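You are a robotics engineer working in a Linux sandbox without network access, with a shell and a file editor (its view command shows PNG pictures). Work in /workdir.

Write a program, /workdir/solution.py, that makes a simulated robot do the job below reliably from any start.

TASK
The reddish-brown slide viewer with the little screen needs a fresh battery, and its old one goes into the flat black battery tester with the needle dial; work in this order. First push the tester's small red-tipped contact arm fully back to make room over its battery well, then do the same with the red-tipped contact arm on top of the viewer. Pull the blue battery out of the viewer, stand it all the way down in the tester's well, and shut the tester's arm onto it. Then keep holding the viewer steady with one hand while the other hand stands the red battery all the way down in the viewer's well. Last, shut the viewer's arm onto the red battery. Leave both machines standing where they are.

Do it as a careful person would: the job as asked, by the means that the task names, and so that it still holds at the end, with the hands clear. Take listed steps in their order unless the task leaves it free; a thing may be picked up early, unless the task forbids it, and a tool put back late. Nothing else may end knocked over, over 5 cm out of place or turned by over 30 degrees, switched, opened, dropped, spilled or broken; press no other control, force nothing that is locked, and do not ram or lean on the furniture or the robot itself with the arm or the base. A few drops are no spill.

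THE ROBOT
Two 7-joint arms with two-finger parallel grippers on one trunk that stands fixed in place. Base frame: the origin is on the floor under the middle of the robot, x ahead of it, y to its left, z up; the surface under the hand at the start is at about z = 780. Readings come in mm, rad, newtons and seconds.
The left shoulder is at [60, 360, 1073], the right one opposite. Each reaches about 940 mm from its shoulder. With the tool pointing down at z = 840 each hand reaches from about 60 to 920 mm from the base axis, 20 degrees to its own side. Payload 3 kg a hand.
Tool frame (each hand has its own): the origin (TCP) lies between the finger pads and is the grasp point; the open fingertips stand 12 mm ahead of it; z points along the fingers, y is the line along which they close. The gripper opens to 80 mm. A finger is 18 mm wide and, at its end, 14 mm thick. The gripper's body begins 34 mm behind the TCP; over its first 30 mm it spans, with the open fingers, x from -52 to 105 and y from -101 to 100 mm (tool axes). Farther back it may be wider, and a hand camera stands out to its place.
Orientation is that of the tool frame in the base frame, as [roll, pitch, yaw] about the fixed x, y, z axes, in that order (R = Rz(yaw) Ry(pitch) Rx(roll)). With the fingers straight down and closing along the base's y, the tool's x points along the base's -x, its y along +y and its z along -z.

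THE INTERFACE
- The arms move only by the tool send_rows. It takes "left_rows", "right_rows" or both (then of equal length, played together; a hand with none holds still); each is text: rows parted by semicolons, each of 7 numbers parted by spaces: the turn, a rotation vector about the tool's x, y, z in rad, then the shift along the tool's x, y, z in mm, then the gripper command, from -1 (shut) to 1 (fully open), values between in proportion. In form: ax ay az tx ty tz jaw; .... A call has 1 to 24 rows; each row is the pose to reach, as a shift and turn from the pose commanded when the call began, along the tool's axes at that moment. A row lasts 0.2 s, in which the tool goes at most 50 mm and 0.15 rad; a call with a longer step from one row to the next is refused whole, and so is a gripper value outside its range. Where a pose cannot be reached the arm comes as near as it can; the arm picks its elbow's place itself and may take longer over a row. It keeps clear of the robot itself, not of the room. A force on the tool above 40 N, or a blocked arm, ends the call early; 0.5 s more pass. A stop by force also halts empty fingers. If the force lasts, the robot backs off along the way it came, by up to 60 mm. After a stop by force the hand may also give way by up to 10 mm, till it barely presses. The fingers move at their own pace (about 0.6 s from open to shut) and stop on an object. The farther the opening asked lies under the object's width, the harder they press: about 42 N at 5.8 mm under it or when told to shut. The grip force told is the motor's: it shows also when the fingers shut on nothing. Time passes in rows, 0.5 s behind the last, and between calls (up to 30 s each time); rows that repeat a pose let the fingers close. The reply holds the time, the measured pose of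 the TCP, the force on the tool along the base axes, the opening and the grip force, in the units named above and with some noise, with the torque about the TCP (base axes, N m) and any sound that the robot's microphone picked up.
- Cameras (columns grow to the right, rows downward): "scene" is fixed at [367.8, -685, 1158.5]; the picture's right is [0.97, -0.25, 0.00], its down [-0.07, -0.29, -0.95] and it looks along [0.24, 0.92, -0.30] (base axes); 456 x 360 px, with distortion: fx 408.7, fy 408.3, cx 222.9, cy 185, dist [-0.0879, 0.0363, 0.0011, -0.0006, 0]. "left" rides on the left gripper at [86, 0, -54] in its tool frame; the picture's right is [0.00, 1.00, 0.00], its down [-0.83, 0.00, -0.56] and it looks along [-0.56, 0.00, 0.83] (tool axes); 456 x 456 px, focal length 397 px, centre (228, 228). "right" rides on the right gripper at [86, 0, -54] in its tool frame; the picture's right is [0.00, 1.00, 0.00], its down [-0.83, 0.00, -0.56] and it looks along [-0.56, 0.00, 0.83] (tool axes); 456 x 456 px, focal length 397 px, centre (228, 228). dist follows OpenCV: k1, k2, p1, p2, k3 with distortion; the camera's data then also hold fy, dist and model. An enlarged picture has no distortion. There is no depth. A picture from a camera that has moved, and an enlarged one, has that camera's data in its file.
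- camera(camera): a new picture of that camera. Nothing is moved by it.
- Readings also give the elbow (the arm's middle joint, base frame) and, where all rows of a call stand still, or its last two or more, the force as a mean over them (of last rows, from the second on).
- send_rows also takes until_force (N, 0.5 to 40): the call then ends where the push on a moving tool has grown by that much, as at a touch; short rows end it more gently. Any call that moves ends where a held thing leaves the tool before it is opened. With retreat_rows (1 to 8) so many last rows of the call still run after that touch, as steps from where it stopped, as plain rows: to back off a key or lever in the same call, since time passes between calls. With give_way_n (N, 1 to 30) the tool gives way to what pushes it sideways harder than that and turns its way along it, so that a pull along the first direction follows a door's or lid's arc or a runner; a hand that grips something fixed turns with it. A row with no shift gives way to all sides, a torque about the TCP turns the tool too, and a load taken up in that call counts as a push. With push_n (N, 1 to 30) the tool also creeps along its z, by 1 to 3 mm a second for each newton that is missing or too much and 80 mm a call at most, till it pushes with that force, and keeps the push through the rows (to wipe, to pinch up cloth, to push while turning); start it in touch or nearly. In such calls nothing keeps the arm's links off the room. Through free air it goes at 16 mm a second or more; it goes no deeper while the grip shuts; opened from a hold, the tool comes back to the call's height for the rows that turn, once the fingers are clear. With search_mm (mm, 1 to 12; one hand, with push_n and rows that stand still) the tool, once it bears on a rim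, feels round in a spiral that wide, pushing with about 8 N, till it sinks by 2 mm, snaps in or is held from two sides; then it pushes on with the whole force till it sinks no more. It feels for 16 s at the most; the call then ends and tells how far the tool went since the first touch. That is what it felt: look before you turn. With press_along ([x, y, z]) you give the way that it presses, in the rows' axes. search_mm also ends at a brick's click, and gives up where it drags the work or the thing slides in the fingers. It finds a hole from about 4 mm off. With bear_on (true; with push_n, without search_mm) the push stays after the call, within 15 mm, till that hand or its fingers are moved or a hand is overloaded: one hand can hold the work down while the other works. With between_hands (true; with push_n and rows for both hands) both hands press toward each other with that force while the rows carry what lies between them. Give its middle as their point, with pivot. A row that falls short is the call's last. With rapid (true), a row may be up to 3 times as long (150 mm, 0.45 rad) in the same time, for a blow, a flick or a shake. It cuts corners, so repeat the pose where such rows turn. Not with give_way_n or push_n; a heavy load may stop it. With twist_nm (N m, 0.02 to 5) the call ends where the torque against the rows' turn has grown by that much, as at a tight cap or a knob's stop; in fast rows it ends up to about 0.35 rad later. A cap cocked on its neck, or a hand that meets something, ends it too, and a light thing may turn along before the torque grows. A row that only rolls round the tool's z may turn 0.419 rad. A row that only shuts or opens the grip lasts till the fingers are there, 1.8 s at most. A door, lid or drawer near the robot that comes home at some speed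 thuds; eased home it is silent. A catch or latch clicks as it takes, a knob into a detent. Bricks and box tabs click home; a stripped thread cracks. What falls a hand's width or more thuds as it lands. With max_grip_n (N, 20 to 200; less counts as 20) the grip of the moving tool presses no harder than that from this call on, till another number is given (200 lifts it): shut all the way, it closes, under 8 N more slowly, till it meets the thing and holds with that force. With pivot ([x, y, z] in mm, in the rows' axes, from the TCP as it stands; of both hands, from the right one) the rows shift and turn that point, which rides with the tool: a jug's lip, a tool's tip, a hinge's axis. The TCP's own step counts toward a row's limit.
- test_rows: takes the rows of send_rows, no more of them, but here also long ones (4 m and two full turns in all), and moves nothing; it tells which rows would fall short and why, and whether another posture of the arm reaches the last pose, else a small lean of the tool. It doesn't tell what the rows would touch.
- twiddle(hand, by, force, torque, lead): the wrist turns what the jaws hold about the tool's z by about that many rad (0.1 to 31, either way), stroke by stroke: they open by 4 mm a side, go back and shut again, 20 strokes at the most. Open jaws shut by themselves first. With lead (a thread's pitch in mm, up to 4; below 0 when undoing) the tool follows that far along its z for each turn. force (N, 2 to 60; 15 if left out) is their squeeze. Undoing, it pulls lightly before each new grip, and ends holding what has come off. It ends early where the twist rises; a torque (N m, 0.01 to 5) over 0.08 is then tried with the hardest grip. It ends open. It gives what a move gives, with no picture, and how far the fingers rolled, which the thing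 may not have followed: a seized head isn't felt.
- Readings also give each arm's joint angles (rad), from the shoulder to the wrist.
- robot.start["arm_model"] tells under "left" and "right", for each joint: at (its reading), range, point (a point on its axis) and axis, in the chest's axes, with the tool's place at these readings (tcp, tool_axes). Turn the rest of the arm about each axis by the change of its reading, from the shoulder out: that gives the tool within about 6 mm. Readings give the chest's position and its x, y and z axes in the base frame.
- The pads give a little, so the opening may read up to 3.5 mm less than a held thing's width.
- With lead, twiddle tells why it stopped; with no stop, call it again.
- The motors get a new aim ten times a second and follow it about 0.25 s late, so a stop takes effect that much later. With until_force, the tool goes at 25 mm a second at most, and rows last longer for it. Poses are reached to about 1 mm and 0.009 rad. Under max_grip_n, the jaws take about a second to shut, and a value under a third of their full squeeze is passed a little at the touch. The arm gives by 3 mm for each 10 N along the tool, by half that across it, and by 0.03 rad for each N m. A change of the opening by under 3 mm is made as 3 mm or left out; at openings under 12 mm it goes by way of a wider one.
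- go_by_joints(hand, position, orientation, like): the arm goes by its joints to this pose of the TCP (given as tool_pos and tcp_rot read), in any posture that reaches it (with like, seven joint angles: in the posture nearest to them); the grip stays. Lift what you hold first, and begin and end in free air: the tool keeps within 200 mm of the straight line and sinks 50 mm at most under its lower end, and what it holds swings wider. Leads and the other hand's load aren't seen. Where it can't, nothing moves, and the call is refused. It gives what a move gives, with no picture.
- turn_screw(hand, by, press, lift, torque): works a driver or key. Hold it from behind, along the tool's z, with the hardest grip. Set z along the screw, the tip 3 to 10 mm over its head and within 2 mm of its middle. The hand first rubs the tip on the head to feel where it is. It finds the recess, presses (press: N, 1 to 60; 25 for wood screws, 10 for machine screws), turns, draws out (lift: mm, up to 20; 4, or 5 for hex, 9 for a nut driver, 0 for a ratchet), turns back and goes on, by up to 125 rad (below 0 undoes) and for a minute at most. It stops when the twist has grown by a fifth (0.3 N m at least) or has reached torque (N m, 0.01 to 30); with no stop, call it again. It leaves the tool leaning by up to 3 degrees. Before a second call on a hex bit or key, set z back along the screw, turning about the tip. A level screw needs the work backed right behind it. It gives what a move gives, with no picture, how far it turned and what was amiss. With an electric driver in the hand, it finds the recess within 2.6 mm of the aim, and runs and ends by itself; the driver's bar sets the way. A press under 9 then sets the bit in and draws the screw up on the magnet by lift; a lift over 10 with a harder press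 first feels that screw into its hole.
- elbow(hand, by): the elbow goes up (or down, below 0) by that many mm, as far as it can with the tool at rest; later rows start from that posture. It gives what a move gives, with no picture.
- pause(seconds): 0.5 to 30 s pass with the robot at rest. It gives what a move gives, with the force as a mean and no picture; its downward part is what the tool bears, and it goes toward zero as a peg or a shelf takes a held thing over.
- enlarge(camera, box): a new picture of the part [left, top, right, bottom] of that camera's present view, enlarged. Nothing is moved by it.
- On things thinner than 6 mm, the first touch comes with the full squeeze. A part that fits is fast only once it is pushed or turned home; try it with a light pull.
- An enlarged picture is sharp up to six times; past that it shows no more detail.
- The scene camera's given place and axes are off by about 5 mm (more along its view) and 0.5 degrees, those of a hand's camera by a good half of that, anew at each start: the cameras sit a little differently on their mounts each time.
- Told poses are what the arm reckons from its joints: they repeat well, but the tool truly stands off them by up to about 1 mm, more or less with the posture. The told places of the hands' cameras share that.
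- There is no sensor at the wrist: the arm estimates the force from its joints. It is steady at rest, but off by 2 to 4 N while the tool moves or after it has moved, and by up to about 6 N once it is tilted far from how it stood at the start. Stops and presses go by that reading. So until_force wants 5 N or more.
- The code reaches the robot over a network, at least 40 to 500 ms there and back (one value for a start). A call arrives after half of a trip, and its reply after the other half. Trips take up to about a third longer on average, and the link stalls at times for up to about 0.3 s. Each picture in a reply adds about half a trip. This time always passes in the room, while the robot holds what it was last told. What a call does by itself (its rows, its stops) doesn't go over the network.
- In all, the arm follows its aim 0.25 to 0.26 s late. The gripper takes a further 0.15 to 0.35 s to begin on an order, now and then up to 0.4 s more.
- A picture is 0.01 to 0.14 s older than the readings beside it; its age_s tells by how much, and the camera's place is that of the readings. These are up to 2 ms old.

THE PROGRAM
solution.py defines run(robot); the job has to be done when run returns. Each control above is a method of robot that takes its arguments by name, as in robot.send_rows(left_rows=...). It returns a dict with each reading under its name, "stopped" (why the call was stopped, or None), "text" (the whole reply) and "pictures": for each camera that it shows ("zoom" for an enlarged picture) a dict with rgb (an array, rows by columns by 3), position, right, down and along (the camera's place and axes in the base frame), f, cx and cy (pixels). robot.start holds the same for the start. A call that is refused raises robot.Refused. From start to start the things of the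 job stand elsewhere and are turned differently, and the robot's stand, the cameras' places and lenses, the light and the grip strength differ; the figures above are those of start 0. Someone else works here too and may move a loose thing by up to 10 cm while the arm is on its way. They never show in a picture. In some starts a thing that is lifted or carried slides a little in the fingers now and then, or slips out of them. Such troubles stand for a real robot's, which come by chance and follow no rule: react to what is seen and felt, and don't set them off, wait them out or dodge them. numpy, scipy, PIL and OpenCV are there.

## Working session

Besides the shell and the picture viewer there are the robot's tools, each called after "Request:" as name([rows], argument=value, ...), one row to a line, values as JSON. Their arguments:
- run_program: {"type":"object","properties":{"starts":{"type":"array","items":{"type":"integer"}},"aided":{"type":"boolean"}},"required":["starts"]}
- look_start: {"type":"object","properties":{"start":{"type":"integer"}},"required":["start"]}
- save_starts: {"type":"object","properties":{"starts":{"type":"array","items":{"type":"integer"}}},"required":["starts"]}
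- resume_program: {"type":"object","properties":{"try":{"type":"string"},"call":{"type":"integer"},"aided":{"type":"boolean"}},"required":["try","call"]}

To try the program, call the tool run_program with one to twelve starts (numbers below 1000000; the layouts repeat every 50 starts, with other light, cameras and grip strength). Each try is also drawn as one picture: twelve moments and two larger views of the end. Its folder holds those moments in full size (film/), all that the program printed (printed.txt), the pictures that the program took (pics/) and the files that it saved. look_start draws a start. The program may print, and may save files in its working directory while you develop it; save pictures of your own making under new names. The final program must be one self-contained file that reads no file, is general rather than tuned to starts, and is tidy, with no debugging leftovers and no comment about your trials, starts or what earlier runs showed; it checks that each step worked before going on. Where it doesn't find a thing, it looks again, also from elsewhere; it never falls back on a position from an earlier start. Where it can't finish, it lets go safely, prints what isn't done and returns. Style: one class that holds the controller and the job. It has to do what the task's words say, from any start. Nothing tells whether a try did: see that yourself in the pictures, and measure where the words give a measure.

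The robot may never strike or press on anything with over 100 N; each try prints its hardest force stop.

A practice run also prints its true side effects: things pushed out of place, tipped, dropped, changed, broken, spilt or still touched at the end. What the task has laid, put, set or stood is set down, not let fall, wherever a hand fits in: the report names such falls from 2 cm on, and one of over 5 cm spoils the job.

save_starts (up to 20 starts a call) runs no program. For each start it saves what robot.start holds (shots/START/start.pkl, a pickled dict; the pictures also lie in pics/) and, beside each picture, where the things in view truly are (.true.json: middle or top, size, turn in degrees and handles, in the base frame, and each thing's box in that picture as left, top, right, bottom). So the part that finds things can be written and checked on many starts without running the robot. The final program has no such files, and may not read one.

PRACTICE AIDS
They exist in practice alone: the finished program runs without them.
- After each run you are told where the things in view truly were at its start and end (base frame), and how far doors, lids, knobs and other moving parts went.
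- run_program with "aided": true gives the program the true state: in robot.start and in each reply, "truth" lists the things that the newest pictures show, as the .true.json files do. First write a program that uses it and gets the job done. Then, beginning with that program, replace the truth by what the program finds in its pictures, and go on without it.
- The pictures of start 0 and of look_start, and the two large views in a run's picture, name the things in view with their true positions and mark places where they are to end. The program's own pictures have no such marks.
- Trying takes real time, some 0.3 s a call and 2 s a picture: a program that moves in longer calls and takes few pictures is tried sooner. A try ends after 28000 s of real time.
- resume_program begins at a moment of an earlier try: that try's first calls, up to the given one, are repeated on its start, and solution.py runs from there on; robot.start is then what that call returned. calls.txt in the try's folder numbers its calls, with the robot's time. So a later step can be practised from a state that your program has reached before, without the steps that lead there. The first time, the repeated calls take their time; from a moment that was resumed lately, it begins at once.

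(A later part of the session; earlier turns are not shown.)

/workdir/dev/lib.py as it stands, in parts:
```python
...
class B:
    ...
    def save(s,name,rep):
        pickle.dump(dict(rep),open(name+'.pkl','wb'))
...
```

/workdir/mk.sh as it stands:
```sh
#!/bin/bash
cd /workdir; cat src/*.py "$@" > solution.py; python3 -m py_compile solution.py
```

Request:
run_program(starts=[40,41,42,43,44,45,46,47,48,49])

```text
start 40: the program ran to its end; ended at 507 s after 294 calls; force stops 0; side effects: none; picture: runs/028_start40/film.png
truly, at the start (base frame, mm): tester contact arm middle [577.0, 140.0, 846.0], turned to -0.0 degrees (shut 0.0, open 100.0); viewer contact arm middle [696.0, -214.0, 877.0], turned to 1.8 degrees (shut 0.0, open 100.0); battery middle [703.0, -214.0, 850.0], turned 96.0 degrees; tester well top [585.0, 140.0, 795.0], turned -90.0 degrees; slide viewer middle [682.0, -175.0, 827.0], turned -84.0 degrees; battery middle [499.0, 78.0, 805.0], turned 158.0 degrees; viewer battery well top [703.0, -214.0, 825.0], turned -84.0 degrees; viewer switch middle [635.0, -218.0, 816.0], turned to 0.0 degrees (shut 0.0, open 60.0); test key middle [560.0, 202.0, 824.0], slid to -0.0 (shut 0.0, open 4.0); rechargeable battery middle [800.0, -340.0, 805.0], turned -71.0 degrees; battery tester middle [580.0, 180.0, 812.0], turned -90.0 degrees; rechargeable battery middle [800.0, -385.0, 805.0], turned -180.0 degrees; old statement middle [722.0, 160.0, 780.0], turned -92.0 degrees; battery middle [800.0, -430.0, 805.0], turned -157.0 degrees; seed envelope middle [850.0, 160.0, 780.0], turned -89.0 degrees; book plate middle [722.0, 335.0, 780.0], turned -88.0 degrees
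truly, at the end (base frame, mm): tester contact arm middle [577.0, 142.0, 847.0], turned to 1.4 degrees (shut 0.0, open 100.0); viewer contact arm middle [763.0, -201.0, 903.0], turned to 100.0 degrees (shut 0.0, open 100.0); battery middle [585.0, 141.0, 820.0], turned 77.0 degrees; tester well top [585.0, 142.0, 795.0], turned -90.0 degrees; slide viewer middle [706.0, -182.0, 827.0], turned -66.0 degrees; battery middle [497.0, -6.0, 805.0], turned -111.0 degrees; viewer battery well top [739.0, -212.0, 825.0], turned -66.0 degrees; stamp pad middle [550.0, 550.0, 787.0], turned 90.0 degrees; test key middle [560.0, 204.0, 824.0], slid to -0.0 (shut 0.0, open 4.0); tare key middle [702.0, 486.0, 805.0], slid to -0.0 (shut 0.0, open 4.0); battery tester middle [580.0, 182.0, 812.0], turned -90.0 degrees
truly, parts that move: tester contact arm turns from 0 (shut) to 100 (open) degrees: -0 at the start, -0 to 100 on the way, 1.4 at the end; viewer contact arm turns from 0 (shut) to 100 (open) degrees: 1.8 at the start, 1.5 to 100 on the way, 100 at the end; viewer switch turns from 0 (shut) to 60 (open) degrees: 0 at the start, 0 to 0 on the way, 0 at the end; test key slides from 0 (shut) to 4 (open) mm: -0 at the start, -0 to -0 on the way, -0 at the end; sorting table left drawer slides from 0 (shut) to 288 (open) mm: 0 at the start, 0 to 0 on the way, 0 at the end; tare key slides from 0 (shut) to 4 (open) mm: -0 at the start, -0 to -0 on the way, -0 at the end; sorting table middle drawer slides from 0 (shut) to 288 (open) mm: 0 at the start, 0 to 0 on the way, 0 at the end; desk stapler lever turns from 0 (shut) to 36 (open) degrees: -0 at the start, -0 to -0 on the way, -0 at the end
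Stopped: the viewer's contact arm can't be made out. Not done: stand the red battery in the viewer; shut the viewer's contact arm.

start 41: the program ran to its end; ended at 244 s after 137 calls; force stops 0; side effects: none; picture: runs/028_start41/film.png
truly, at the start (base frame, mm): tester contact arm middle [577.0, 90.0, 846.0], turned to -0.0 degrees (shut 0.0, open 100.0); viewer contact arm middle [694.0, -276.0, 877.0], turned to 1.8 degrees (shut 0.0, open 100.0); battery middle [701.0, -278.0, 850.0], turned 80.0 degrees; tester well top [585.0, 90.0, 795.0], turned -90.0 degrees; slide viewer middle [691.0, -234.0, 827.0], turned -100.0 degrees; battery middle [486.0, 160.0, 805.0], turned -139.0 degrees; viewer battery well top [701.0, -278.0, 825.0], turned -100.0 degrees; viewer switch middle [634.0, -264.0, 816.0], turned to 0.0 degrees (shut 0.0, open 60.0); test key middle [560.0, 152.0, 824.0], slid to -0.0 (shut 0.0, open 4.0); battery tester middle [580.0, 130.0, 812.0], turned -90.0 degrees; rechargeable battery middle [800.0, -390.0, 805.0], turned -71.0 degrees; rechargeable battery middle [800.0, -435.0, 805.0], turned -180.0 degrees; battery middle [800.0, -480.0, 805.0], turned -157.0 degrees; staple strip middle [865.0, -315.0, 783.0], turned -83.0 degrees; staple strip middle [865.0, -350.0, 783.0], turned -76.0 degrees; staple strip middle [865.0, -280.0, 783.0], turned -90.0 degrees
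truly, at the end (base frame, mm): tester contact arm middle [579.0, 91.0, 847.0], turned to 1.6 degrees (shut 0.0, open 100.0); viewer contact arm middle [694.0, -275.0, 877.0], turned to 1.6 degrees (shut 0.0, open 100.0); battery middle [587.0, 92.0, 820.0], turned 94.0 degrees; tester well top [586.0, 91.0, 795.0], turned -90.0 degrees; slide viewer middle [691.0, -233.0, 827.0], turned -100.0 degrees; battery middle [702.0, -277.0, 850.0], turned -166.0 degrees; viewer battery well top [701.0, -276.0, 825.0], turned -100.0 degrees; viewer switch middle [634.0, -263.0, 816.0], turned to 0.0 degrees (shut 0.0, open 60.0); test key middle [561.0, 153.0, 824.0], slid to -0.0 (shut 0.0, open 4.0)
truly, parts that move: tester contact arm turns from 0 (shut) to 100 (open) degrees: -0 at the start, -0 to 100 on the way, 1.6 at the end; viewer contact arm turns from 0 (shut) to 100 (open) degrees: 1.8 at the start, 1.2 to 100 on the way, 1.6 at the end; viewer switch turns from 0 (shut) to 60 (open) degrees: 0 at the start, 0 to 0 on the way, 0 at the end; test key slides from 0 (shut) to 4 (open) mm: -0 at the start, -0 to -0 on the way, -0 at the end; tare key slides from 0 (shut) to 4 (open) mm: -0 at the start, -0 to -0 on the way, -0 at the end; number wheel turns from 0 (shut) to 270 (open) degrees: 0 at the start, 0 to 0 on the way, 0 at the end

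start 42: the program ran to its end; ended at 266 s after 152 calls; force stops 0; side effects: none; picture: runs/028_start42/film.png
truly, at the start (base frame, mm): tester contact arm middle [577.0, 140.0, 846.0], turned to -0.0 degrees (shut 0.0, open 100.0); viewer contact arm middle [791.0, 10.0, 877.0], turned to 1.8 degrees (shut 0.0, open 100.0); battery middle [793.0, 17.0, 850.0], turned 165.0 degrees; tester well top [585.0, 140.0, 795.0], turned -90.0 degrees; slide viewer middle [749.0, 11.0, 827.0], turned -15.0 degrees; battery middle [645.0, 41.0, 805.0], turned 10.0 degrees; viewer battery well top [793.0, 17.0, 825.0], turned -15.0 degrees; test key middle [560.0, 202.0, 824.0], slid to -0.0 (shut 0.0, open 4.0); battery tester middle [580.0, 180.0, 812.0], turned -90.0 degrees; viewer switch middle [773.0, -49.0, 816.0], turned to 0.0 degrees (shut 0.0, open 60.0); book plate middle [722.0, 335.0, 780.0], turned -88.0 degrees; rechargeable battery middle [800.0, -340.0, 805.0], turned -71.0 degrees; rubber stamp middle [875.0, -120.0, 819.0], turned -90.0 degrees; tare key middle [702.0, 486.0, 805.0], slid to -0.0 (shut 0.0, open 4.0); stamp pad middle [550.0, 550.0, 787.0], turned 90.0 degrees; staple strip middle [865.0, -230.0, 783.0], turned -90.0 degrees
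truly, at the end (base frame, mm): tester contact arm middle [579.0, 141.0, 847.0], turned to 1.6 degrees (shut 0.0, open 100.0); viewer contact arm middle [793.0, 13.0, 877.0], turned to 1.5 degrees (shut 0.0, open 100.0); battery middle [586.0, 141.0, 820.0], turned 74.0 degrees; tester well top [587.0, 141.0, 795.0], turned -89.0 degrees; slide viewer middle [751.0, 12.0, 827.0], turned -13.0 degrees; battery middle [795.0, 20.0, 850.0], turned 68.0 degrees; viewer battery well top [794.0, 20.0, 825.0], turned -13.0 degrees; test key middle [561.0, 203.0, 824.0], slid to -0.0 (shut 0.0, open 4.0); battery tester middle [581.0, 181.0, 812.0], turned -89.0 degrees
truly, parts that move: tester contact arm turns from 0 (shut) to 100 (open) degrees: -0 at the start, -0 to 100 on the way, 1.6 at the end; viewer contact arm turns from 0 (shut) to 100 (open) degrees: 1.8 at the start, 1.5 to 100 on the way, 1.5 at the end; test key slides from 0 (shut) to 4 (open) mm: -0 at the start, -0 to -0 on the way, -0 at the end; viewer switch turns from 0 (shut) to 60 (open) degrees: 0 at the start, 0 to 0 on the way, 0 at the end; tare key slides from 0 (shut) to 4 (open) mm: -0 at the start, -0 to -0 on the way, -0 at the end; seal press lever turns from 0 (shut) to 36 (open) degrees: -0 at the start, -0 to -0 on the way, -0 at the end; desk stapler lever turns from 0 (shut) to 36 (open) degrees: -0 at the start, -0 to -0 on the way, -0 at the end

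start 43: the program ran to its end; ended at 267 s after 152 calls; force stops 0; side effects: none; picture: runs/028_start43/film.png
truly, at the start (base frame, mm): tester contact arm middle [577.0, 140.0, 846.0], turned to -0.0 degrees (shut 0.0, open 100.0); viewer contact arm middle [677.0, 1.0, 877.0], turned to 1.8 degrees (shut 0.0, open 100.0); battery middle [678.0, 8.0, 850.0], turned 173.0 degrees; tester well top [585.0, 140.0, 795.0], turned -90.0 degrees; slide viewer middle [635.0, -4.0, 827.0], turned -7.0 degrees; battery middle [445.0, 79.0, 805.0], turned 145.0 degrees; viewer battery well top [678.0, 8.0, 825.0], turned -7.0 degrees; test key middle [560.0, 202.0, 824.0], slid to -0.0 (shut 0.0, open 4.0); battery tester middle [580.0, 180.0, 812.0], turned -90.0 degrees; viewer switch middle [668.0, -60.0, 816.0], turned to 0.0 degrees (shut 0.0, open 60.0); rechargeable battery middle [800.0, -340.0, 805.0], turned -71.0 degrees; rechargeable battery middle [800.0, -385.0, 805.0], turned -180.0 degrees; old statement middle [722.0, 160.0, 780.0], turned -92.0 degrees
truly, at the end (base frame, mm): tester contact arm middle [583.0, 140.0, 847.0], turned to 1.4 degrees (shut 0.0, open 100.0); viewer contact arm middle [678.0, 3.0, 877.0], turned to 1.6 degrees (shut 0.0, open 100.0); battery middle [592.0, 140.0, 820.0], turned 95.0 degrees; tester well top [591.0, 141.0, 795.0], turned -88.0 degrees; slide viewer middle [636.0, -2.0, 827.0], turned -6.0 degrees; battery middle [678.0, 11.0, 850.0], turned 104.0 degrees; viewer battery well top [679.0, 11.0, 825.0], turned -6.0 degrees; stamp pad middle [550.0, 550.0, 787.0], turned 90.0 degrees; test key middle [563.0, 201.0, 824.0], slid to -0.0 (shut 0.0, open 4.0); tare key middle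 [702.0, 486.0, 805.0], slid to -0.0 (shut 0.0, open 4.0)
truly, parts that move: tester contact arm turns from 0 (shut) to 100 (open) degrees: -0 at the start, -0 to 99 on the way, 1.4 at the end; viewer contact arm turns from 0 (shut) to 100 (open) degrees: 1.8 at the start, 1.2 to 100 on the way, 1.6 at the end; test key slides from 0 (shut) to 4 (open) mm: -0 at the start, -0 to -0 on the way, -0 at the end; viewer switch turns from 0 (shut) to 60 (open) degrees: 0 at the start, 0 to 0 on the way, 0 at the end; tare key slides from 0 (shut) to 4 (open) mm: -0 at the start, -0 to -0 on the way, -0 at the end; seal press lever turns from 0 (shut) to 36 (open) degrees: -0 at the start, -0 to -0 on the way, -0 at the end

start 44: the program ran to its end; ended at 293 s after 166 calls; force stops 0; side effects: none; picture: runs/028_start44/film.png
truly, at the start (base frame, mm): tester contact arm middle [577.0, 90.0, 846.0], turned to -0.0 degrees (shut 0.0, open 100.0); viewer contact arm middle [506.0, -170.0, 877.0], turned to 1.8 degrees (shut 0.0, open 100.0); battery middle [514.0, -169.0, 850.0], turned 99.0 degrees; tester well top [585.0, 90.0, 795.0], turned -90.0 degrees; slide viewer middle [490.0, -131.0, 827.0], turned -81.0 degrees; battery middle [622.0, -189.0, 805.0], turned -36.0 degrees; viewer battery well top [514.0, -169.0, 825.0], turned -81.0 degrees; test key middle [560.0, 152.0, 824.0], slid to -0.0 (shut 0.0, open 4.0); battery tester middle [580.0, 130.0, 812.0], turned -90.0 degrees; old statement middle [722.0, 110.0, 780.0], turned -92.0 degrees; viewer switch middle [445.0, -177.0, 816.0], turned to 0.0 degrees (shut 0.0, open 60.0); book plate middle [722.0, 285.0, 780.0], turned -88.0 degrees; seed envelope middle [850.0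, 110.0, 780.0], turned -89.0 degrees; record card middle [850.0, 285.0, 780.0], turned -90.0 degrees
truly, at the end (base frame, mm): tester contact arm middle [578.0, 90.0, 847.0], turned to 1.7 degrees (shut 0.0, open 100.0); viewer contact arm middle [506.0, -168.0, 877.0], turned to 1.4 degrees (shut 0.0, open 100.0); battery middle [586.0, 90.0, 820.0], turned 72.0 degrees; tester well top [586.0, 90.0, 795.0], turned -90.0 degrees; slide viewer middle [490.0, -129.0, 827.0], turned -81.0 degrees; battery middle [513.0, -168.0, 850.0], turned -175.0 degrees; viewer battery well top [514.0, -166.0, 825.0], turned -81.0 degrees; test key middle [560.0, 152.0, 824.0], slid to -0.0 (shut 0.0, open 4.0)
truly, parts that move: tester contact arm turns from 0 (shut) to 100 (open) degrees: -0 at the start, -0 to 100 on the way, 1.7 at the end; viewer contact arm turns from 0 (shut) to 100 (open) degrees: 1.8 at the start, 1.1 to 100 on the way, 1.4 at the end; test key slides from 0 (shut) to 4 (open) mm: -0 at the start, -0 to -0 on the way, -0 at the end; viewer switch turns from 0 (shut) to 60 (open) degrees: 0 at the start, 0 to 0 on the way, 0 at the end; tare key slides from 0 (shut) to 4 (open) mm: -0 at the start, -0 to -0 on the way, -0 at the end

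start 45: the program ran to its end; ended at 256 s after 131 calls; force stops 0; side effects: none; picture: runs/028_start45/film.png
truly, at the start (base frame, mm): tester contact arm middle [627.0, 190.0, 846.0], turned to -0.0 degrees (shut 0.0, open 100.0); viewer contact arm middle [691.0, -135.0, 877.0], turned to 1.8 degrees (shut 0.0, open 100.0); battery middle [697.0, -131.0, 850.0], turned 127.0 degrees; tester well top [635.0, 190.0, 795.0], turned -90.0 degrees; slide viewer middle [659.0, -108.0, 827.0], turned -53.0 degrees; battery middle [465.0, -64.0, 805.0], turned -38.0 degrees; viewer battery well top [697.0, -131.0, 825.0], turned -53.0 degrees; test key middle [610.0, 252.0, 824.0], slid to -0.0 (shut 0.0, open 4.0); battery tester middle [630.0, 230.0, 812.0], turned -90.0 degrees; viewer switch middle [641.0, -171.0, 816.0], turned to 0.0 degrees (shut 0.0, open 60.0); old statement middle [772.0, 210.0, 780.0], turned -92.0 degrees; book plate middle [772.0, 385.0, 780.0], turned -88.0 degrees; tare key middle [752.0, 536.0, 805.0], slid to -0.0 (shut 0.0, open 4.0); stamp pad middle [600.0, 600.0, 787.0], turned 90.0 degrees; seed envelope middle [900.0, 210.0, 780.0], turned -89.0 degrees
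truly, at the end (base frame, mm): tester contact arm middle [629.0, 191.0, 847.0], turned to 1.5 degrees (shut 0.0, open 100.0); viewer contact arm middle [690.0, -131.0, 877.0], turned to 1.4 degrees (shut 0.0, open 100.0); battery middle [636.0, 190.0, 820.0], turned 81.0 degrees; tester well top [636.0, 191.0, 795.0], turned -89.0 degrees; slide viewer middle [657.0, -105.0, 827.0], turned -52.0 degrees; battery middle [697.0, -127.0, 850.0], turned 152.0 degrees; viewer battery well top [696.0, -127.0, 825.0], turned -52.0 degrees; stamp pad middle [600.0, 600.0, 787.0], turned 90.0 degrees; test key middle [611.0, 252.0, 824.0], slid to -0.0 (shut 0.0, open 4.0); battery tester middle [631.0, 231.0, 812.0], turned -89.0 degrees
truly, parts that move: tester contact arm turns from 0 (shut) to 100 (open) degrees: -0 at the start, -0 to 100 on the way, 1.5 at the end; viewer contact arm turns from 0 (shut) to 100 (open) degrees: 1.8 at the start, 1.2 to 100 on the way, 1.4 at the end; test key slides from 0 (shut) to 4 (open) mm: -0 at the start, -0 to -0 on the way, -0 at the end; viewer switch turns from 0 (shut) to 60 (open) degrees: 0 at the start, 0 to 0 on the way, 0 at the end; tare key slides from 0 (shut) to 4 (open) mm: -0 at the start, -0 to -0 on the way, -0 at the end

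start 46: the program ran to its end; ended at 235 s after 131 calls; force stops 0; side effects: none; picture: runs/028_start46/film.png
truly, at the start (base frame, mm): tester contact arm middle [577.0, 140.0, 846.0], turned to -0.0 degrees (shut 0.0, open 100.0); viewer contact arm middle [686.0, -182.0, 877.0], turned to 1.8 degrees (shut 0.0, open 100.0); battery middle [690.0, -189.0, 850.0], turned 34.0 degrees; tester well top [585.0, 140.0, 795.0], turned -90.0 degrees; slide viewer middle [714.0, -151.0, 827.0], turned -146.0 degrees; battery middle [432.0, 62.0, 805.0], turned 108.0 degrees; viewer battery well top [690.0, -188.0, 825.0], turned -146.0 degrees; test key middle [560.0, 202.0, 824.0], slid to -0.0 (shut 0.0, open 4.0); battery tester middle [580.0, 180.0, 812.0], turned -90.0 degrees; old statement middle [722.0, 160.0, 780.0], turned -92.0 degrees; viewer switch middle [653.0, -130.0, 816.0], turned to 0.0 degrees (shut 0.0, open 60.0); book plate middle [722.0, 335.0, 780.0], turned -88.0 degrees; tare key middle [702.0, 486.0, 805.0], slid to -0.0 (shut 0.0, open 4.0); stamp pad middle [550.0, 550.0, 787.0], turned 90.0 degrees
truly, at the end (base frame, mm): tester contact arm middle [578.0, 141.0, 847.0], turned to 1.5 degrees (shut 0.0, open 100.0); viewer contact arm middle [687.0, -182.0, 877.0], turned to 1.5 degrees (shut 0.0, open 100.0); battery middle [586.0, 141.0, 820.0], turned 88.0 degrees; tester well top [586.0, 141.0, 795.0], turned -90.0 degrees; slide viewer middle [715.0, -151.0, 827.0], turned -146.0 degrees; battery middle [691.0, -188.0, 850.0], turned 170.0 degrees; viewer battery well top [691.0, -188.0, 825.0], turned -146.0 degrees; stamp pad middle [550.0, 550.0, 787.0], turned 90.0 degrees; test key middle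 [561.0, 203.0, 824.0], slid to -0.0 (shut 0.0, open 4.0); tare key middle [702.0, 486.0, 805.0], slid to -0.0 (shut 0.0, open 4.0); battery tester middle [581.0, 181.0, 812.0], turned -90.0 degrees
truly, parts that move: tester contact arm turns from 0 (shut) to 100 (open) degrees: -0 at the start, -0 to 100 on the way, 1.5 at the end; viewer contact arm turns from 0 (shut) to 100 (open) degrees: 1.8 at the start, 1.1 to 100 on the way, 1.5 at the end; test key slides from 0 (shut) to 4 (open) mm: -0 at the start, -0 to -0 on the way, -0 at the end; viewer switch turns from 0 (shut) to 60 (open) degrees: 0 at the start, 0 to 0 on the way, 0 at the end; tare key slides from 0 (shut) to 4 (open) mm: -0 at the start, -0 to -0 on the way, -0 at the end

start 47: the program ran to its end; ended at 275 s after 149 calls; force stops 0; side effects: none; picture: runs/028_start47/film.png
truly, at the start (base frame, mm): tester contact arm middle [627.0, 190.0, 846.0], turned to -0.0 degrees (shut 0.0, open 100.0); viewer contact arm middle [623.0, -111.0, 877.0], turned to 1.8 degrees (shut 0.0, open 100.0); battery middle [629.0, -106.0, 850.0], turned 133.0 degrees; tester well top [635.0, 190.0, 795.0], turned -90.0 degrees; slide viewer middle [588.0, -88.0, 827.0], turned -47.0 degrees; battery middle [591.0, 17.0, 805.0], turned 66.0 degrees; viewer battery well top [628.0, -106.0, 825.0], turned -47.0 degrees; test key middle [610.0, 252.0, 824.0], slid to -0.0 (shut 0.0, open 4.0); battery tester middle [630.0, 230.0, 812.0], turned -90.0 degrees; viewer switch middle [577.0, -152.0, 816.0], turned to 0.0 degrees (shut 0.0, open 60.0); old statement middle [772.0, 210.0, 780.0], turned -92.0 degrees; book plate middle [772.0, 385.0, 780.0], turned -88.0 degrees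; rechargeable battery middle [850.0, -290.0, 805.0], turned -71.0 degrees; rechargeable battery middle [850.0, -335.0, 805.0], turned -180.0 degrees; seed envelope middle [900.0, 210.0, 780.0], turned -89.0 degrees; battery middle [850.0, -380.0, 805.0], turned -157.0 degrees
truly, at the end (base frame, mm): tester contact arm middle [630.0, 190.0, 847.0], turned to 1.4 degrees (shut 0.0, open 100.0); viewer contact arm middle [624.0, -110.0, 877.0], turned to 1.5 degrees (shut 0.0, open 100.0); battery middle [637.0, 191.0, 820.0], turned 78.0 degrees; tester well top [637.0, 190.0, 795.0], turned -89.0 degrees; slide viewer middle [588.0, -88.0, 827.0], turned -46.0 degrees; battery middle [628.0, -105.0, 850.0], turned -111.0 degrees; viewer battery well top [629.0, -105.0, 825.0], turned -46.0 degrees; test key middle [611.0, 252.0, 824.0], slid to -0.0 (shut 0.0, open 4.0); battery tester middle [632.0, 230.0, 812.0], turned -89.0 degrees
truly, parts that move: tester contact arm turns from 0 (shut) to 100 (open) degrees: -0 at the start, -0 to 100 on the way, 1.4 at the end; viewer contact arm turns from 0 (shut) to 100 (open) degrees: 1.8 at the start, 1.1 to 100 on the way, 1.5 at the end; test key slides from 0 (shut) to 4 (open) mm: -0 at the start, -0 to -0 on the way, -0 at the end; viewer switch turns from 0 (shut) to 60 (open) degrees: 0 at the start, 0 to 0 on the way, 0 at the end; tare key slides from 0 (shut) to 4 (open) mm: -0 at the start, -0 to -0 on the way, -0 at the end; seal press lever turns from 0 (shut) to 36 (open) degrees: -0 at the start, -0 to -0 on the way, -0 at the end

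start 48: the program ran to its end; ended at 270 s after 139 calls; force stops 0; side effects: none; picture: runs/028_start48/film.png
truly, at the start (base frame, mm): tester contact arm middle [577.0, 90.0, 846.0], turned to -0.0 degrees (shut 0.0, open 100.0); viewer contact arm middle [623.0, -307.0, 877.0], turned to 1.8 degrees (shut 0.0, open 100.0); battery middle [622.0, -300.0, 850.0], turned -167.0 degrees; tester well top [585.0, 90.0, 795.0], turned -90.0 degrees; slide viewer middle [586.0, -326.0, 827.0], turned 13.0 degrees; battery middle [650.0, 28.0, 805.0], turned -62.0 degrees; viewer battery well top [622.0, -300.0, 825.0], turned 13.0 degrees; viewer switch middle [635.0, -368.0, 816.0], turned to 0.0 degrees (shut 0.0, open 60.0); test key middle [560.0, 152.0, 824.0], slid to -0.0 (shut 0.0, open 4.0); battery tester middle [580.0, 130.0, 812.0], turned -90.0 degrees; rechargeable battery middle [800.0, -435.0, 805.0], turned -180.0 degrees; battery middle [800.0, -480.0, 805.0], turned -157.0 degrees; rechargeable battery middle [800.0, -390.0, 805.0], turned -71.0 degrees; coin saucer middle [770.0, -610.0, 789.0], turned 90.0 degrees; old statement middle [722.0, 110.0, 780.0], turned -92.0 degrees
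truly, at the end (base frame, mm): tester contact arm middle [578.0, 90.0, 847.0], turned to 1.6 degrees (shut 0.0, open 100.0); viewer contact arm middle [616.0, -306.0, 877.0], turned to 1.4 degrees (shut 0.0, open 100.0); battery middle [586.0, 90.0, 820.0], turned 83.0 degrees; tester well top [586.0, 90.0, 795.0], turned -90.0 degrees; slide viewer middle [578.0, -326.0, 827.0], turned 14.0 degrees; battery middle [613.0, -299.0, 850.0], turned -109.0 degrees; viewer battery well top [614.0, -299.0, 825.0], turned 14.0 degrees; stamp pad middle [550.0, 500.0, 787.0], turned 90.0 degrees; viewer switch middle [628.0, -367.0, 816.0], turned to 0.0 degrees (shut 0.0, open 60.0); tare key middle [702.0, 436.0, 805.0], slid to -0.0 (shut 0.0, open 4.0); test key middle [560.0, 152.0, 824.0], slid to -0.0 (shut 0.0, open 4.0)
truly, parts that move: tester contact arm turns from 0 (shut) to 100 (open) degrees: -0 at the start, -0 to 100 on the way, 1.6 at the end; viewer contact arm turns from 0 (shut) to 100 (open) degrees: 1.8 at the start, 1.1 to 100 on the way, 1.4 at the end; viewer switch turns from 0 (shut) to 60 (open) degrees: 0 at the start, 0 to 0 on the way, 0 at the end; test key slides from 0 (shut) to 4 (open) mm: -0 at the start, -0 to -0 on the way, -0 at the end; tare key slides from 0 (shut) to 4 (open) mm: -0 at the start, -0 to -0 on the way, -0 at the end

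start 49: the program ran to its end; ended at 250 s after 138 calls; force stops 0; side effects: none; picture: runs/028_start49/film.png
truly, at the start (base frame, mm): tester contact arm middle [577.0, 140.0, 846.0], turned to -0.0 degrees (shut 0.0, open 100.0); viewer contact arm middle [665.0, -190.0, 877.0], turned to 1.8 degrees (shut 0.0, open 100.0); battery middle [673.0, -187.0, 850.0], turned 109.0 degrees; tester well top [585.0, 140.0, 795.0], turned -90.0 degrees; slide viewer middle [643.0, -154.0, 827.0], turned -71.0 degrees; battery middle [493.0, 254.0, 805.0], turned 138.0 degrees; viewer battery well top [673.0, -187.0, 825.0], turned -71.0 degrees; viewer switch middle [607.0, -207.0, 816.0], turned to 0.0 degrees (shut 0.0, open 60.0); test key middle [560.0, 202.0, 824.0], slid to -0.0 (shut 0.0, open 4.0); battery tester middle [580.0, 180.0, 812.0], turned -90.0 degrees; book plate middle [722.0, 335.0, 780.0], turned -88.0 degrees; tare key middle [702.0, 486.0, 805.0], slid to -0.0 (shut 0.0, open 4.0); old statement middle [722.0, 160.0, 780.0], turned -92.0 degrees; record card middle [850.0, 335.0, 780.0], turned -90.0 degrees; stamp pad middle [550.0, 550.0, 787.0], turned 90.0 degrees; letter scale middle [770.0, 530.0, 794.0], turned -95.0 degrees
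truly, at the end (base frame, mm): tester contact arm middle [578.0, 141.0, 847.0], turned to 1.4 degrees (shut 0.0, open 100.0); viewer contact arm middle [665.0, -188.0, 877.0], turned to 1.6 degrees (shut 0.0, open 100.0); battery middle [585.0, 141.0, 820.0], turned 80.0 degrees; tester well top [586.0, 141.0, 795.0], turned -90.0 degrees; slide viewer middle [642.0, -152.0, 827.0], turned -71.0 degrees; battery middle [672.0, -185.0, 850.0], turned 61.0 degrees; viewer battery well top [672.0, -186.0, 825.0], turned -71.0 degrees; stamp pad middle [550.0, 550.0, 787.0], turned 90.0 degrees; test key middle [560.0, 203.0, 824.0], slid to -0.0 (shut 0.0, open 4.0); viewer switch middle [606.0, -206.0, 816.0], turned to 0.0 degrees (shut 0.0, open 60.0); battery tester middle [580.0, 181.0, 812.0], turned -90.0 degrees
truly, parts that move: tester contact arm turns from 0 (shut) to 100 (open) degrees: -0 at the start, -0 to 100 on the way, 1.4 at the end; viewer contact arm turns from 0 (shut) to 100 (open) degrees: 1.8 at the start, 1.1 to 100 on the way, 1.6 at the end; viewer switch turns from 0 (shut) to 60 (open) degrees: 0 at the start, 0 to 0 on the way, 0 at the end; test key slides from 0 (shut) to 4 (open) mm: -0 at the start, -0 to -0 on the way, -0 at the end; tare key slides from 0 (shut) to 4 (open) mm: -0 at the start, -0 to -0 on the way, -0 at the end; repeat switch slides from 0 (shut) to 30 (open) mm: 0 at the start, 0 to 0 on the way, 0 at the end
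```

View /workdir/runs/028_start40/film.png

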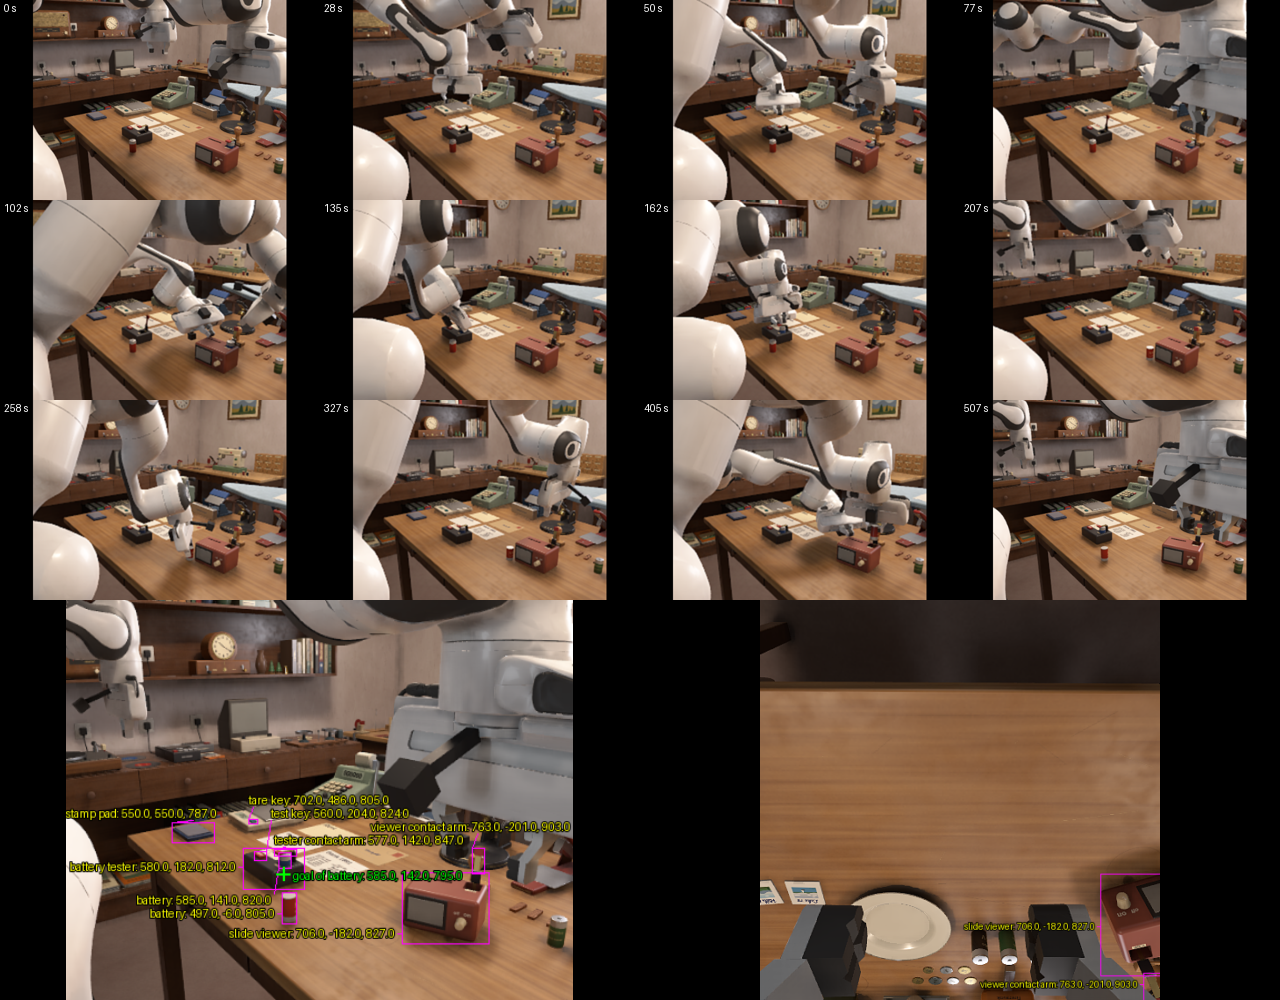

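```bash
cd /workdir && cp solution.py dev/solution_028.py && ls runs/028_start40/pics | grep png | tr '\n' ' '; echo; awk '{printf "%s:%s:%s ", $1,int($2),substr($4,1,2)}' runs/028_start40/calls.txt; echo; ls runs/028_start40/film
```

```text
000_left.png 000_right.png 000_scene.png 001_left.png 002_right.png 005_right.png 008_left.png 009_left.png 013_left.png 015_left.png 018_left.png 023_right.png 026_right.png 028_right.png 031_right.png 035_left.png 042_right.png 047_right.png 055_left.png 061_right.png 066_right.png 071_left.png 081_right.png 092_right.png 094_right.png 099_right.png 103_left.png 111_right.png 116_right.png 119_right.png 123_right.png 125_right.png 127_right.png 135_left.png 136_right.png 138_right.png 140_right.png 144_right.png 146_right.png 148_right.png 150_left.png 151_right.png 154_right.png 156_right.png 159_right.png 161_right.png 163_right.png 165_left.png 166_right.png 168_right.png 171_right.png 173_right.png 175_right.png 178_right.png 180_left.png 181_right.png 183_right.png 185_right.png 188_right.png 190_right.png 192_left.png 193_right.png 195_right.png 197_right.png 200_right.png 202_right.png 204_right.png 206_left.png 207_right.png 209_right.png 212_right.png 214_right.png 216_right.png 218_right.png 220_left.png 221_right.png 224_right.png 226_right.png 228_right.png 230_right.png 232_right.png 234_left.png 235_right.png 238_right.png 240_right.png 242_right.png 244_right.png 247_right.png 253_left.png 257_right.png 261_right.png 264_right.png 267_right.png 270_right.png 274_right.png 277_right.png 280_right.png 282_right.png 286_right.png 290_right.png 293_right.png 296_right.png 299_right.png 302_right.png 306_right.png 308_right.png 312_right.png 315_right.png 318_right.png 320_left.png 324_right.png 328_right.png 330_right.png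 332_right.png 334_right.png 
1:0:ca 2:2:ca 3:8:go 4:8:ca 5:14:go 6:14:ca 7:15:ca 8:19:go 9:20:go 10:21:ca 11:24:go 12:24:ca 13:28:go 14:28:ca 15:31:go 16:33:go 17:35:go 18:35:ca 19:38:go 20:38:ca 21:42:go 22:42:ca 23:45:go 24:45:ca 25:47:se 26:50:go 27:50:ca 28:51:se 29:54:se 30:55:se 31:58:se 32:60:go 33:60:ca 34:64:se 35:65:se 36:66:se 37:66:ca 38:69:se 39:72:go 40:73:go 41:77:go 42:78:go 43:78:ca 44:79:se 45:82:se 46:83:se 47:86:go 48:86:ca 49:90:se 50:91:se 51:93:se 52:93:ca 53:95:se 54:97:go 55:98:go 56:98:ca 57:99:se 58:102:se 59:103:se 60:104:se 61:105:go 62:112:go 63:113:go 64:113:ca 65:114:se 66:116:se 67:117:se 68:119:se 69:121:se 70:124:go 71:126:go 72:127:go 73:128:ca 74:131:se 75:131:ca 76:135:se 77:136:se 78:138:se 79:139:ca 80:142:go 81:145:go 82:145:ca 83:146:se 84:149:se 85:150:se 86:152:se 87:155:go 88:157:go 89:157:ca 90:162:se 91:164:se 92:165:se 93:165:ca 94:167:se 95:169:go 96:169:ca 97:172:se 98:174:go 99:174:ca 100:177:se 101:177:ca 102:179:se 103:179:ca 104:181:se 105:183:se 106:186:go 107:189:go 108:192:go 109:193:ca 110:194:ca 111:198:go 112:199:ca 113:202:go 114:203:ca 115:206:se 116:209:go 117:209:ca 118:212:se 119:212:ca 120:214:se 121:214:ca 122:216:se 123:216:ca 124:218:ca 125:221:go 126:221:ca 127:225:go 128:226:ca 129:231:go 130:231:ca 131:234:se 132:234:ca 133:236:se 134:236:ca 135:238:se 136:238:ca 137:240:ca 138:243:go 139:243:ca 140:247:go 141:247:ca 142:252:go 143:252:ca 144:255:se 145:255:ca 146:257:se 147:257:ca 148:259:se 149:259:ca 150:261:ca 151:264:go 152:264:ca 153:269:go 154:269:ca 155:274:go 156:274:ca 157:277:se 158:277:ca 159:279:se 160:279:ca 161:281:ca 162:283:go 163:284:ca 164:288:go 165:288:ca 166:293:go 167:293:ca 168:296:se 169:296:ca 170:298:se 171:298:ca 172:300:se 173:300:ca 174:302:ca 175:305:go 176:305:ca 177:309:go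 178:310:ca 179:315:go 180:315:ca 181:318:se 182:318:ca 183:320:se 184:320:ca 185:322:se 186:322:ca 187:324:ca 188:327:go 189:327:ca 190:331:go 191:331:ca 192:336:go 193:336:ca 194:339:se 195:339:ca 196:341:se 197:341:ca 198:343:se 199:343:ca 200:345:ca 201:349:go 202:349:ca 203:354:go 204:354:ca 205:359:go 206:359:ca 207:362:se 208:362:ca 209:364:se 210:365:ca 211:366:se 212:368:se 213:370:go 214:372:go 215:376:go 216:376:ca 217:377:se 218:380:se 219:381:se 220:382:ca 221:384:go 222:385:go 223:385:ca 224:388:se 225:390:se 226:390:ca 227:393:se 228:395:se 229:395:ca 230:399:se 231:400:se 232:400:ca 233:404:se 234:406:se 235:406:ca 236:410:se 237:411:se 238:411:ca 239:415:se 240:416:se 241:417:ca 242:420:se 243:420:ca 244:423:se 245:424:se 246:425:go 247:425:ca 248:429:se 249:430:se 250:431:ca 251:434:se 252:436:se 253:436:ca 254:439:se 255:441:se 256:441:ca 257:444:se 258:446:se 259:446:ca 260:450:se 261:451:se 262:451:ca 263:455:se 264:456:se 265:456:ca 266:460:se 267:460:ca 268:462:se 269:464:se 270:465:go 271:465:ca 272:469:se 273:470:se 274:470:ca 275:474:se 276:476:se 277:476:ca 278:477:se 279:477:ca 280:483:go 281:485:go 282:485:ca 283:490:se 284:491:se 285:493:se 286:494:ca 287:499:go 288:499:ca 289:500:go 290:501:ca 291:502:go 292:502:ca 293:504:go 294:506:go 
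00_0s.png
01_28s.png
02_50s.png
03_77s.png
04_102s.png
05_135s.png
06_162s.png
07_207s.png
08_258s.png
09_327s.png
10_405s.png
11_507s.png
```

```bash
cd /workdir && ./mk.sh dev/aid.py
```

```text
(no output)
```

Request:
run_program(starts=[40], aided=true)

```text
start 40: the program ran to its end; ended at 260 s after 149 calls; force stops 0; side effects: none; picture: runs/029_start40/film.png
truly, at the start (base frame, mm): tester contact arm middle [577.0, 140.0, 846.0], turned to -0.0 degrees (shut 0.0, open 100.0); viewer contact arm middle [696.0, -214.0, 877.0], turned to 1.8 degrees (shut 0.0, open 100.0); battery middle [703.0, -214.0, 850.0], turned 96.0 degrees; tester well top [585.0, 140.0, 795.0], turned -90.0 degrees; slide viewer middle [682.0, -175.0, 827.0], turned -84.0 degrees; battery middle [499.0, 78.0, 805.0], turned 158.0 degrees; viewer battery well top [703.0, -214.0, 825.0], turned -84.0 degrees; viewer switch middle [635.0, -218.0, 816.0], turned to 0.0 degrees (shut 0.0, open 60.0); test key middle [560.0, 202.0, 824.0], slid to -0.0 (shut 0.0, open 4.0); rechargeable battery middle [800.0, -340.0, 805.0], turned -71.0 degrees; battery tester middle [580.0, 180.0, 812.0], turned -90.0 degrees; rechargeable battery middle [800.0, -385.0, 805.0], turned -180.0 degrees; old statement middle [722.0, 160.0, 780.0], turned -92.0 degrees; battery middle [800.0, -430.0, 805.0], turned -157.0 degrees; seed envelope middle [850.0, 160.0, 780.0], turned -89.0 degrees; book plate middle [722.0, 335.0, 780.0], turned -88.0 degrees
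truly, at the end (base frame, mm): tester contact arm middle [577.0, 144.0, 847.0], turned to 1.4 degrees (shut 0.0, open 100.0); viewer contact arm middle [696.0, -214.0, 877.0], turned to 1.6 degrees (shut 0.0, open 100.0); battery middle [584.0, 143.0, 820.0], turned 78.0 degrees; tester well top [585.0, 143.0, 795.0], turned -91.0 degrees; slide viewer middle [682.0, -174.0, 827.0], turned -84.0 degrees; battery middle [703.0, -214.0, 850.0], turned 127.0 degrees; viewer battery well top [704.0, -213.0, 825.0], turned -84.0 degrees; stamp pad middle [550.0, 550.0, 787.0], turned 90.0 degrees; test key middle [561.0, 206.0, 824.0], slid to -0.0 (shut 0.0, open 4.0); tare key middle [702.0, 486.0, 805.0], slid to -0.0 (shut 0.0, open 4.0); viewer switch middle [635.0, -218.0, 816.0], turned to 0.0 degrees (shut 0.0, open 60.0); battery tester middle [580.0, 184.0, 812.0], turned -91.0 degrees
truly, parts that move: tester contact arm turns from 0 (shut) to 100 (open) degrees: -0 at the start, -0 to 100 on the way, 1.4 at the end; viewer contact arm turns from 0 (shut) to 100 (open) degrees: 1.8 at the start, 1.1 to 100 on the way, 1.6 at the end; viewer switch turns from 0 (shut) to 60 (open) degrees: 0 at the start, 0 to 0 on the way, 0 at the end; test key slides from 0 (shut) to 4 (open) mm: -0 at the start, -0 to -0 on the way, -0 at the end; sorting table left drawer slides from 0 (shut) to 288 (open) mm: 0 at the start, 0 to 0 on the way, 0 at the end; tare key slides from 0 (shut) to 4 (open) mm: -0 at the start, -0 to -0 on the way, -0 at the end; sorting table middle drawer slides from 0 (shut) to 288 (open) mm: 0 at the start, 0 to 0 on the way, 0 at the end; desk stapler lever turns from 0 (shut) to 36 (open) degrees: -0 at the start, -0 to -0 on the way,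 -0 at the end
```

```bash
cd /workdir && ./mk.sh && cat > dev/sheet.py <<'E'
import sys,glob,os
from PIL import Image,ImageDraw
run,out,size=sys.argv[1],sys.argv[2],int(sys.argv[3]);N=sys.argv[4:]
cols=max(1,1500//size);im=Image.new('RGB',(cols*size,-(-len(N)//cols)*size))
for i,n in enumerate(N):
    f=glob.glob(f'{run}/pics/{int(n):03d}_*.png')[0];p=Image.open(f).convert('RGB').resize((size,size),Image.LANCZOS)
    ImageDraw.Draw(p).text((4,4),os.path.basename(f),fill='yellow');im.paste(p,(i%cols*size,i//cols*size))
im.save(out)
E
python3 dev/sheet.py runs/028_start40 /tmp/s1.png 375 119 123 125 127 135 138 140 144 146 148 154 159; cat runs/028_start40/pics/125_right.json; grep -nE "loose|seek_cell|> pick|find_cell" runs/029_start40/log.txt | cut -c1-190
```

```text
{"position": [457.6, 28.2, 935.8], "right": [-0.7777, 0.6285, -0.0028], "down": [0.6002, 0.744, 0.2938], "along": [0.1867, 0.2269, -0.9558], "f": 396.9, "cx": 228.0, "cy": 228.0, "age_s": 0.026}10:   15   26   6  > find_cell red
11:   15   30   7   = seek_cell #5 red -> fit(47 0.75 [500.3 76.6 805.2 0.000 0.000]) ERR 1.3 -1.4 0.2 tilt 0.0 TRUE 0
88:  193  382 111  > pick red viewer
90:  202  396 115   = sight_loose #31 red [500.3 76.6 805.2 0.000 0.000] -> fit(61 0.68 [499.1 78.9 805.3 0.000 0.000]) ERR 0.1 0.9 0.3 tilt 0.0 TRUE 0
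91:  205  400 117   = sight_loose #32 red [499.1 78.9 805.3 0.000 0.000] -> fit(68 0.67 [499.4 79.0 805.4 0.000 0.000]) ERR 0.4 1.0 0.4 tilt 0.0 TRUE 0
92:  207  404 119   = sight_loose #33 red [499.4 79.0 805.4 0.000 0.000] -> fit(66 0.70 [499.3 79.1 805.1 0.000 0.000]) ERR 0.3 1.1 0.1 tilt 0.0 TRUE 0
```

View /tmp/s1.png

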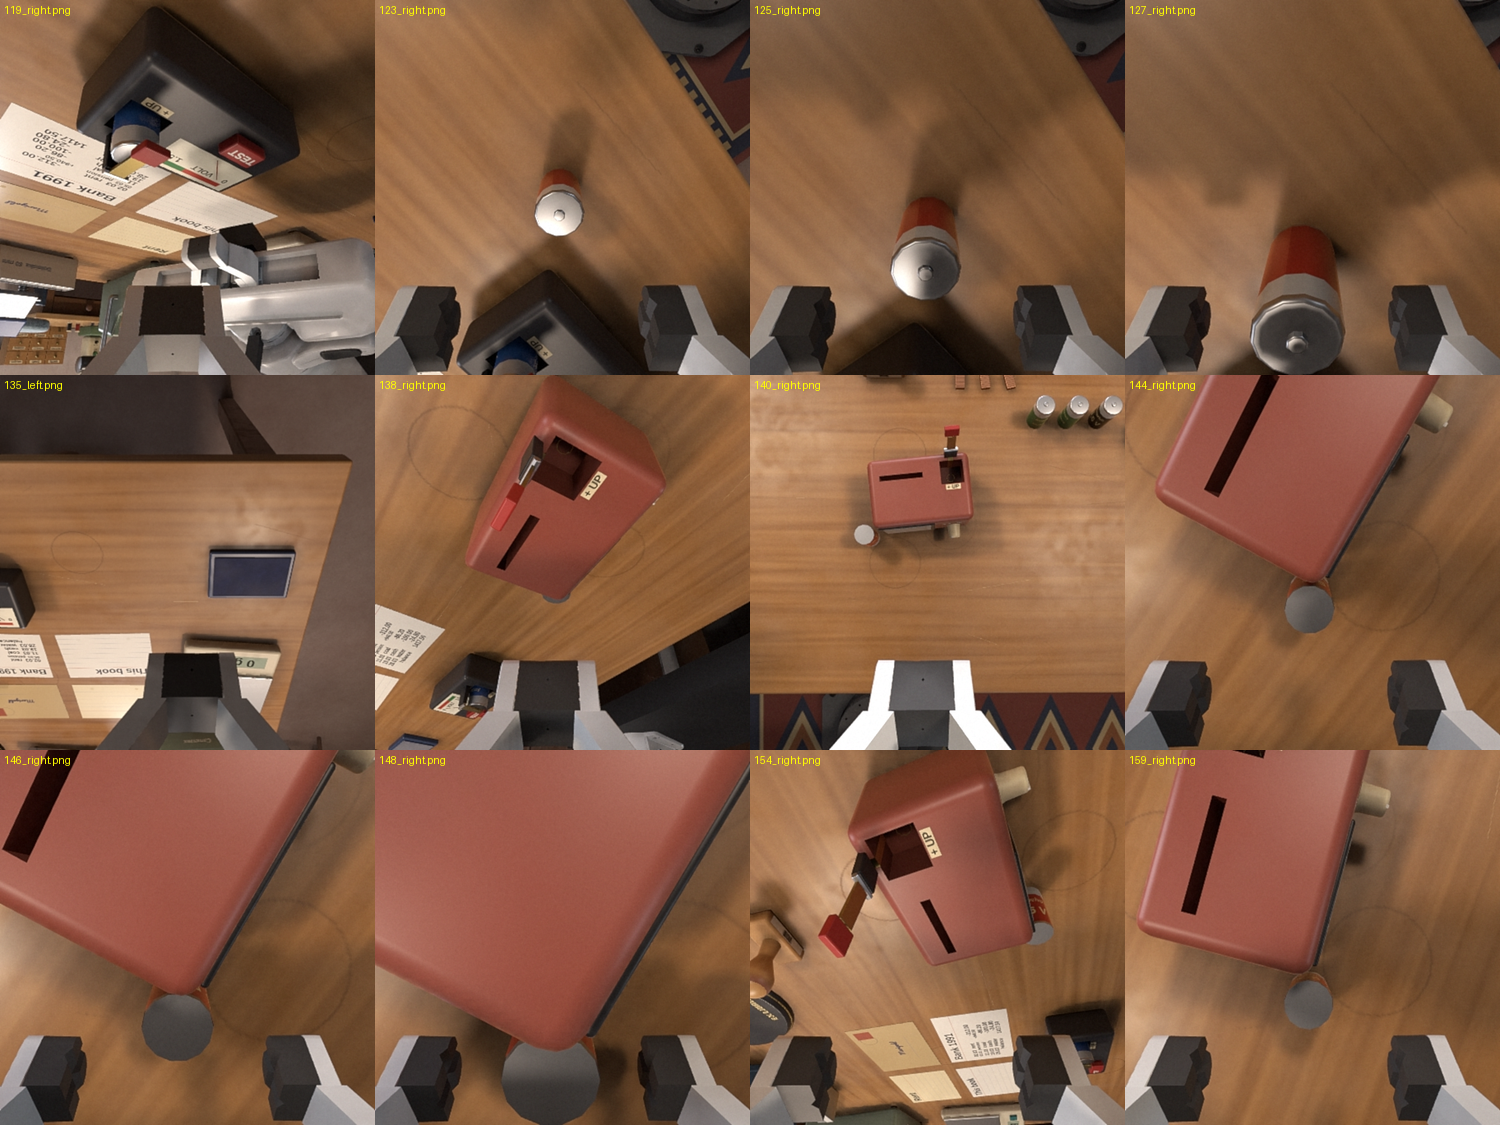

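```bash
cd /workdir && python3 dev/sheet.py runs/028_start40 /tmp/s2.png 300 238 240 242 244 247 257 261 264 267 270 274 277 280 282 286 290 302 312 318 324
```

```text
(no output)
```

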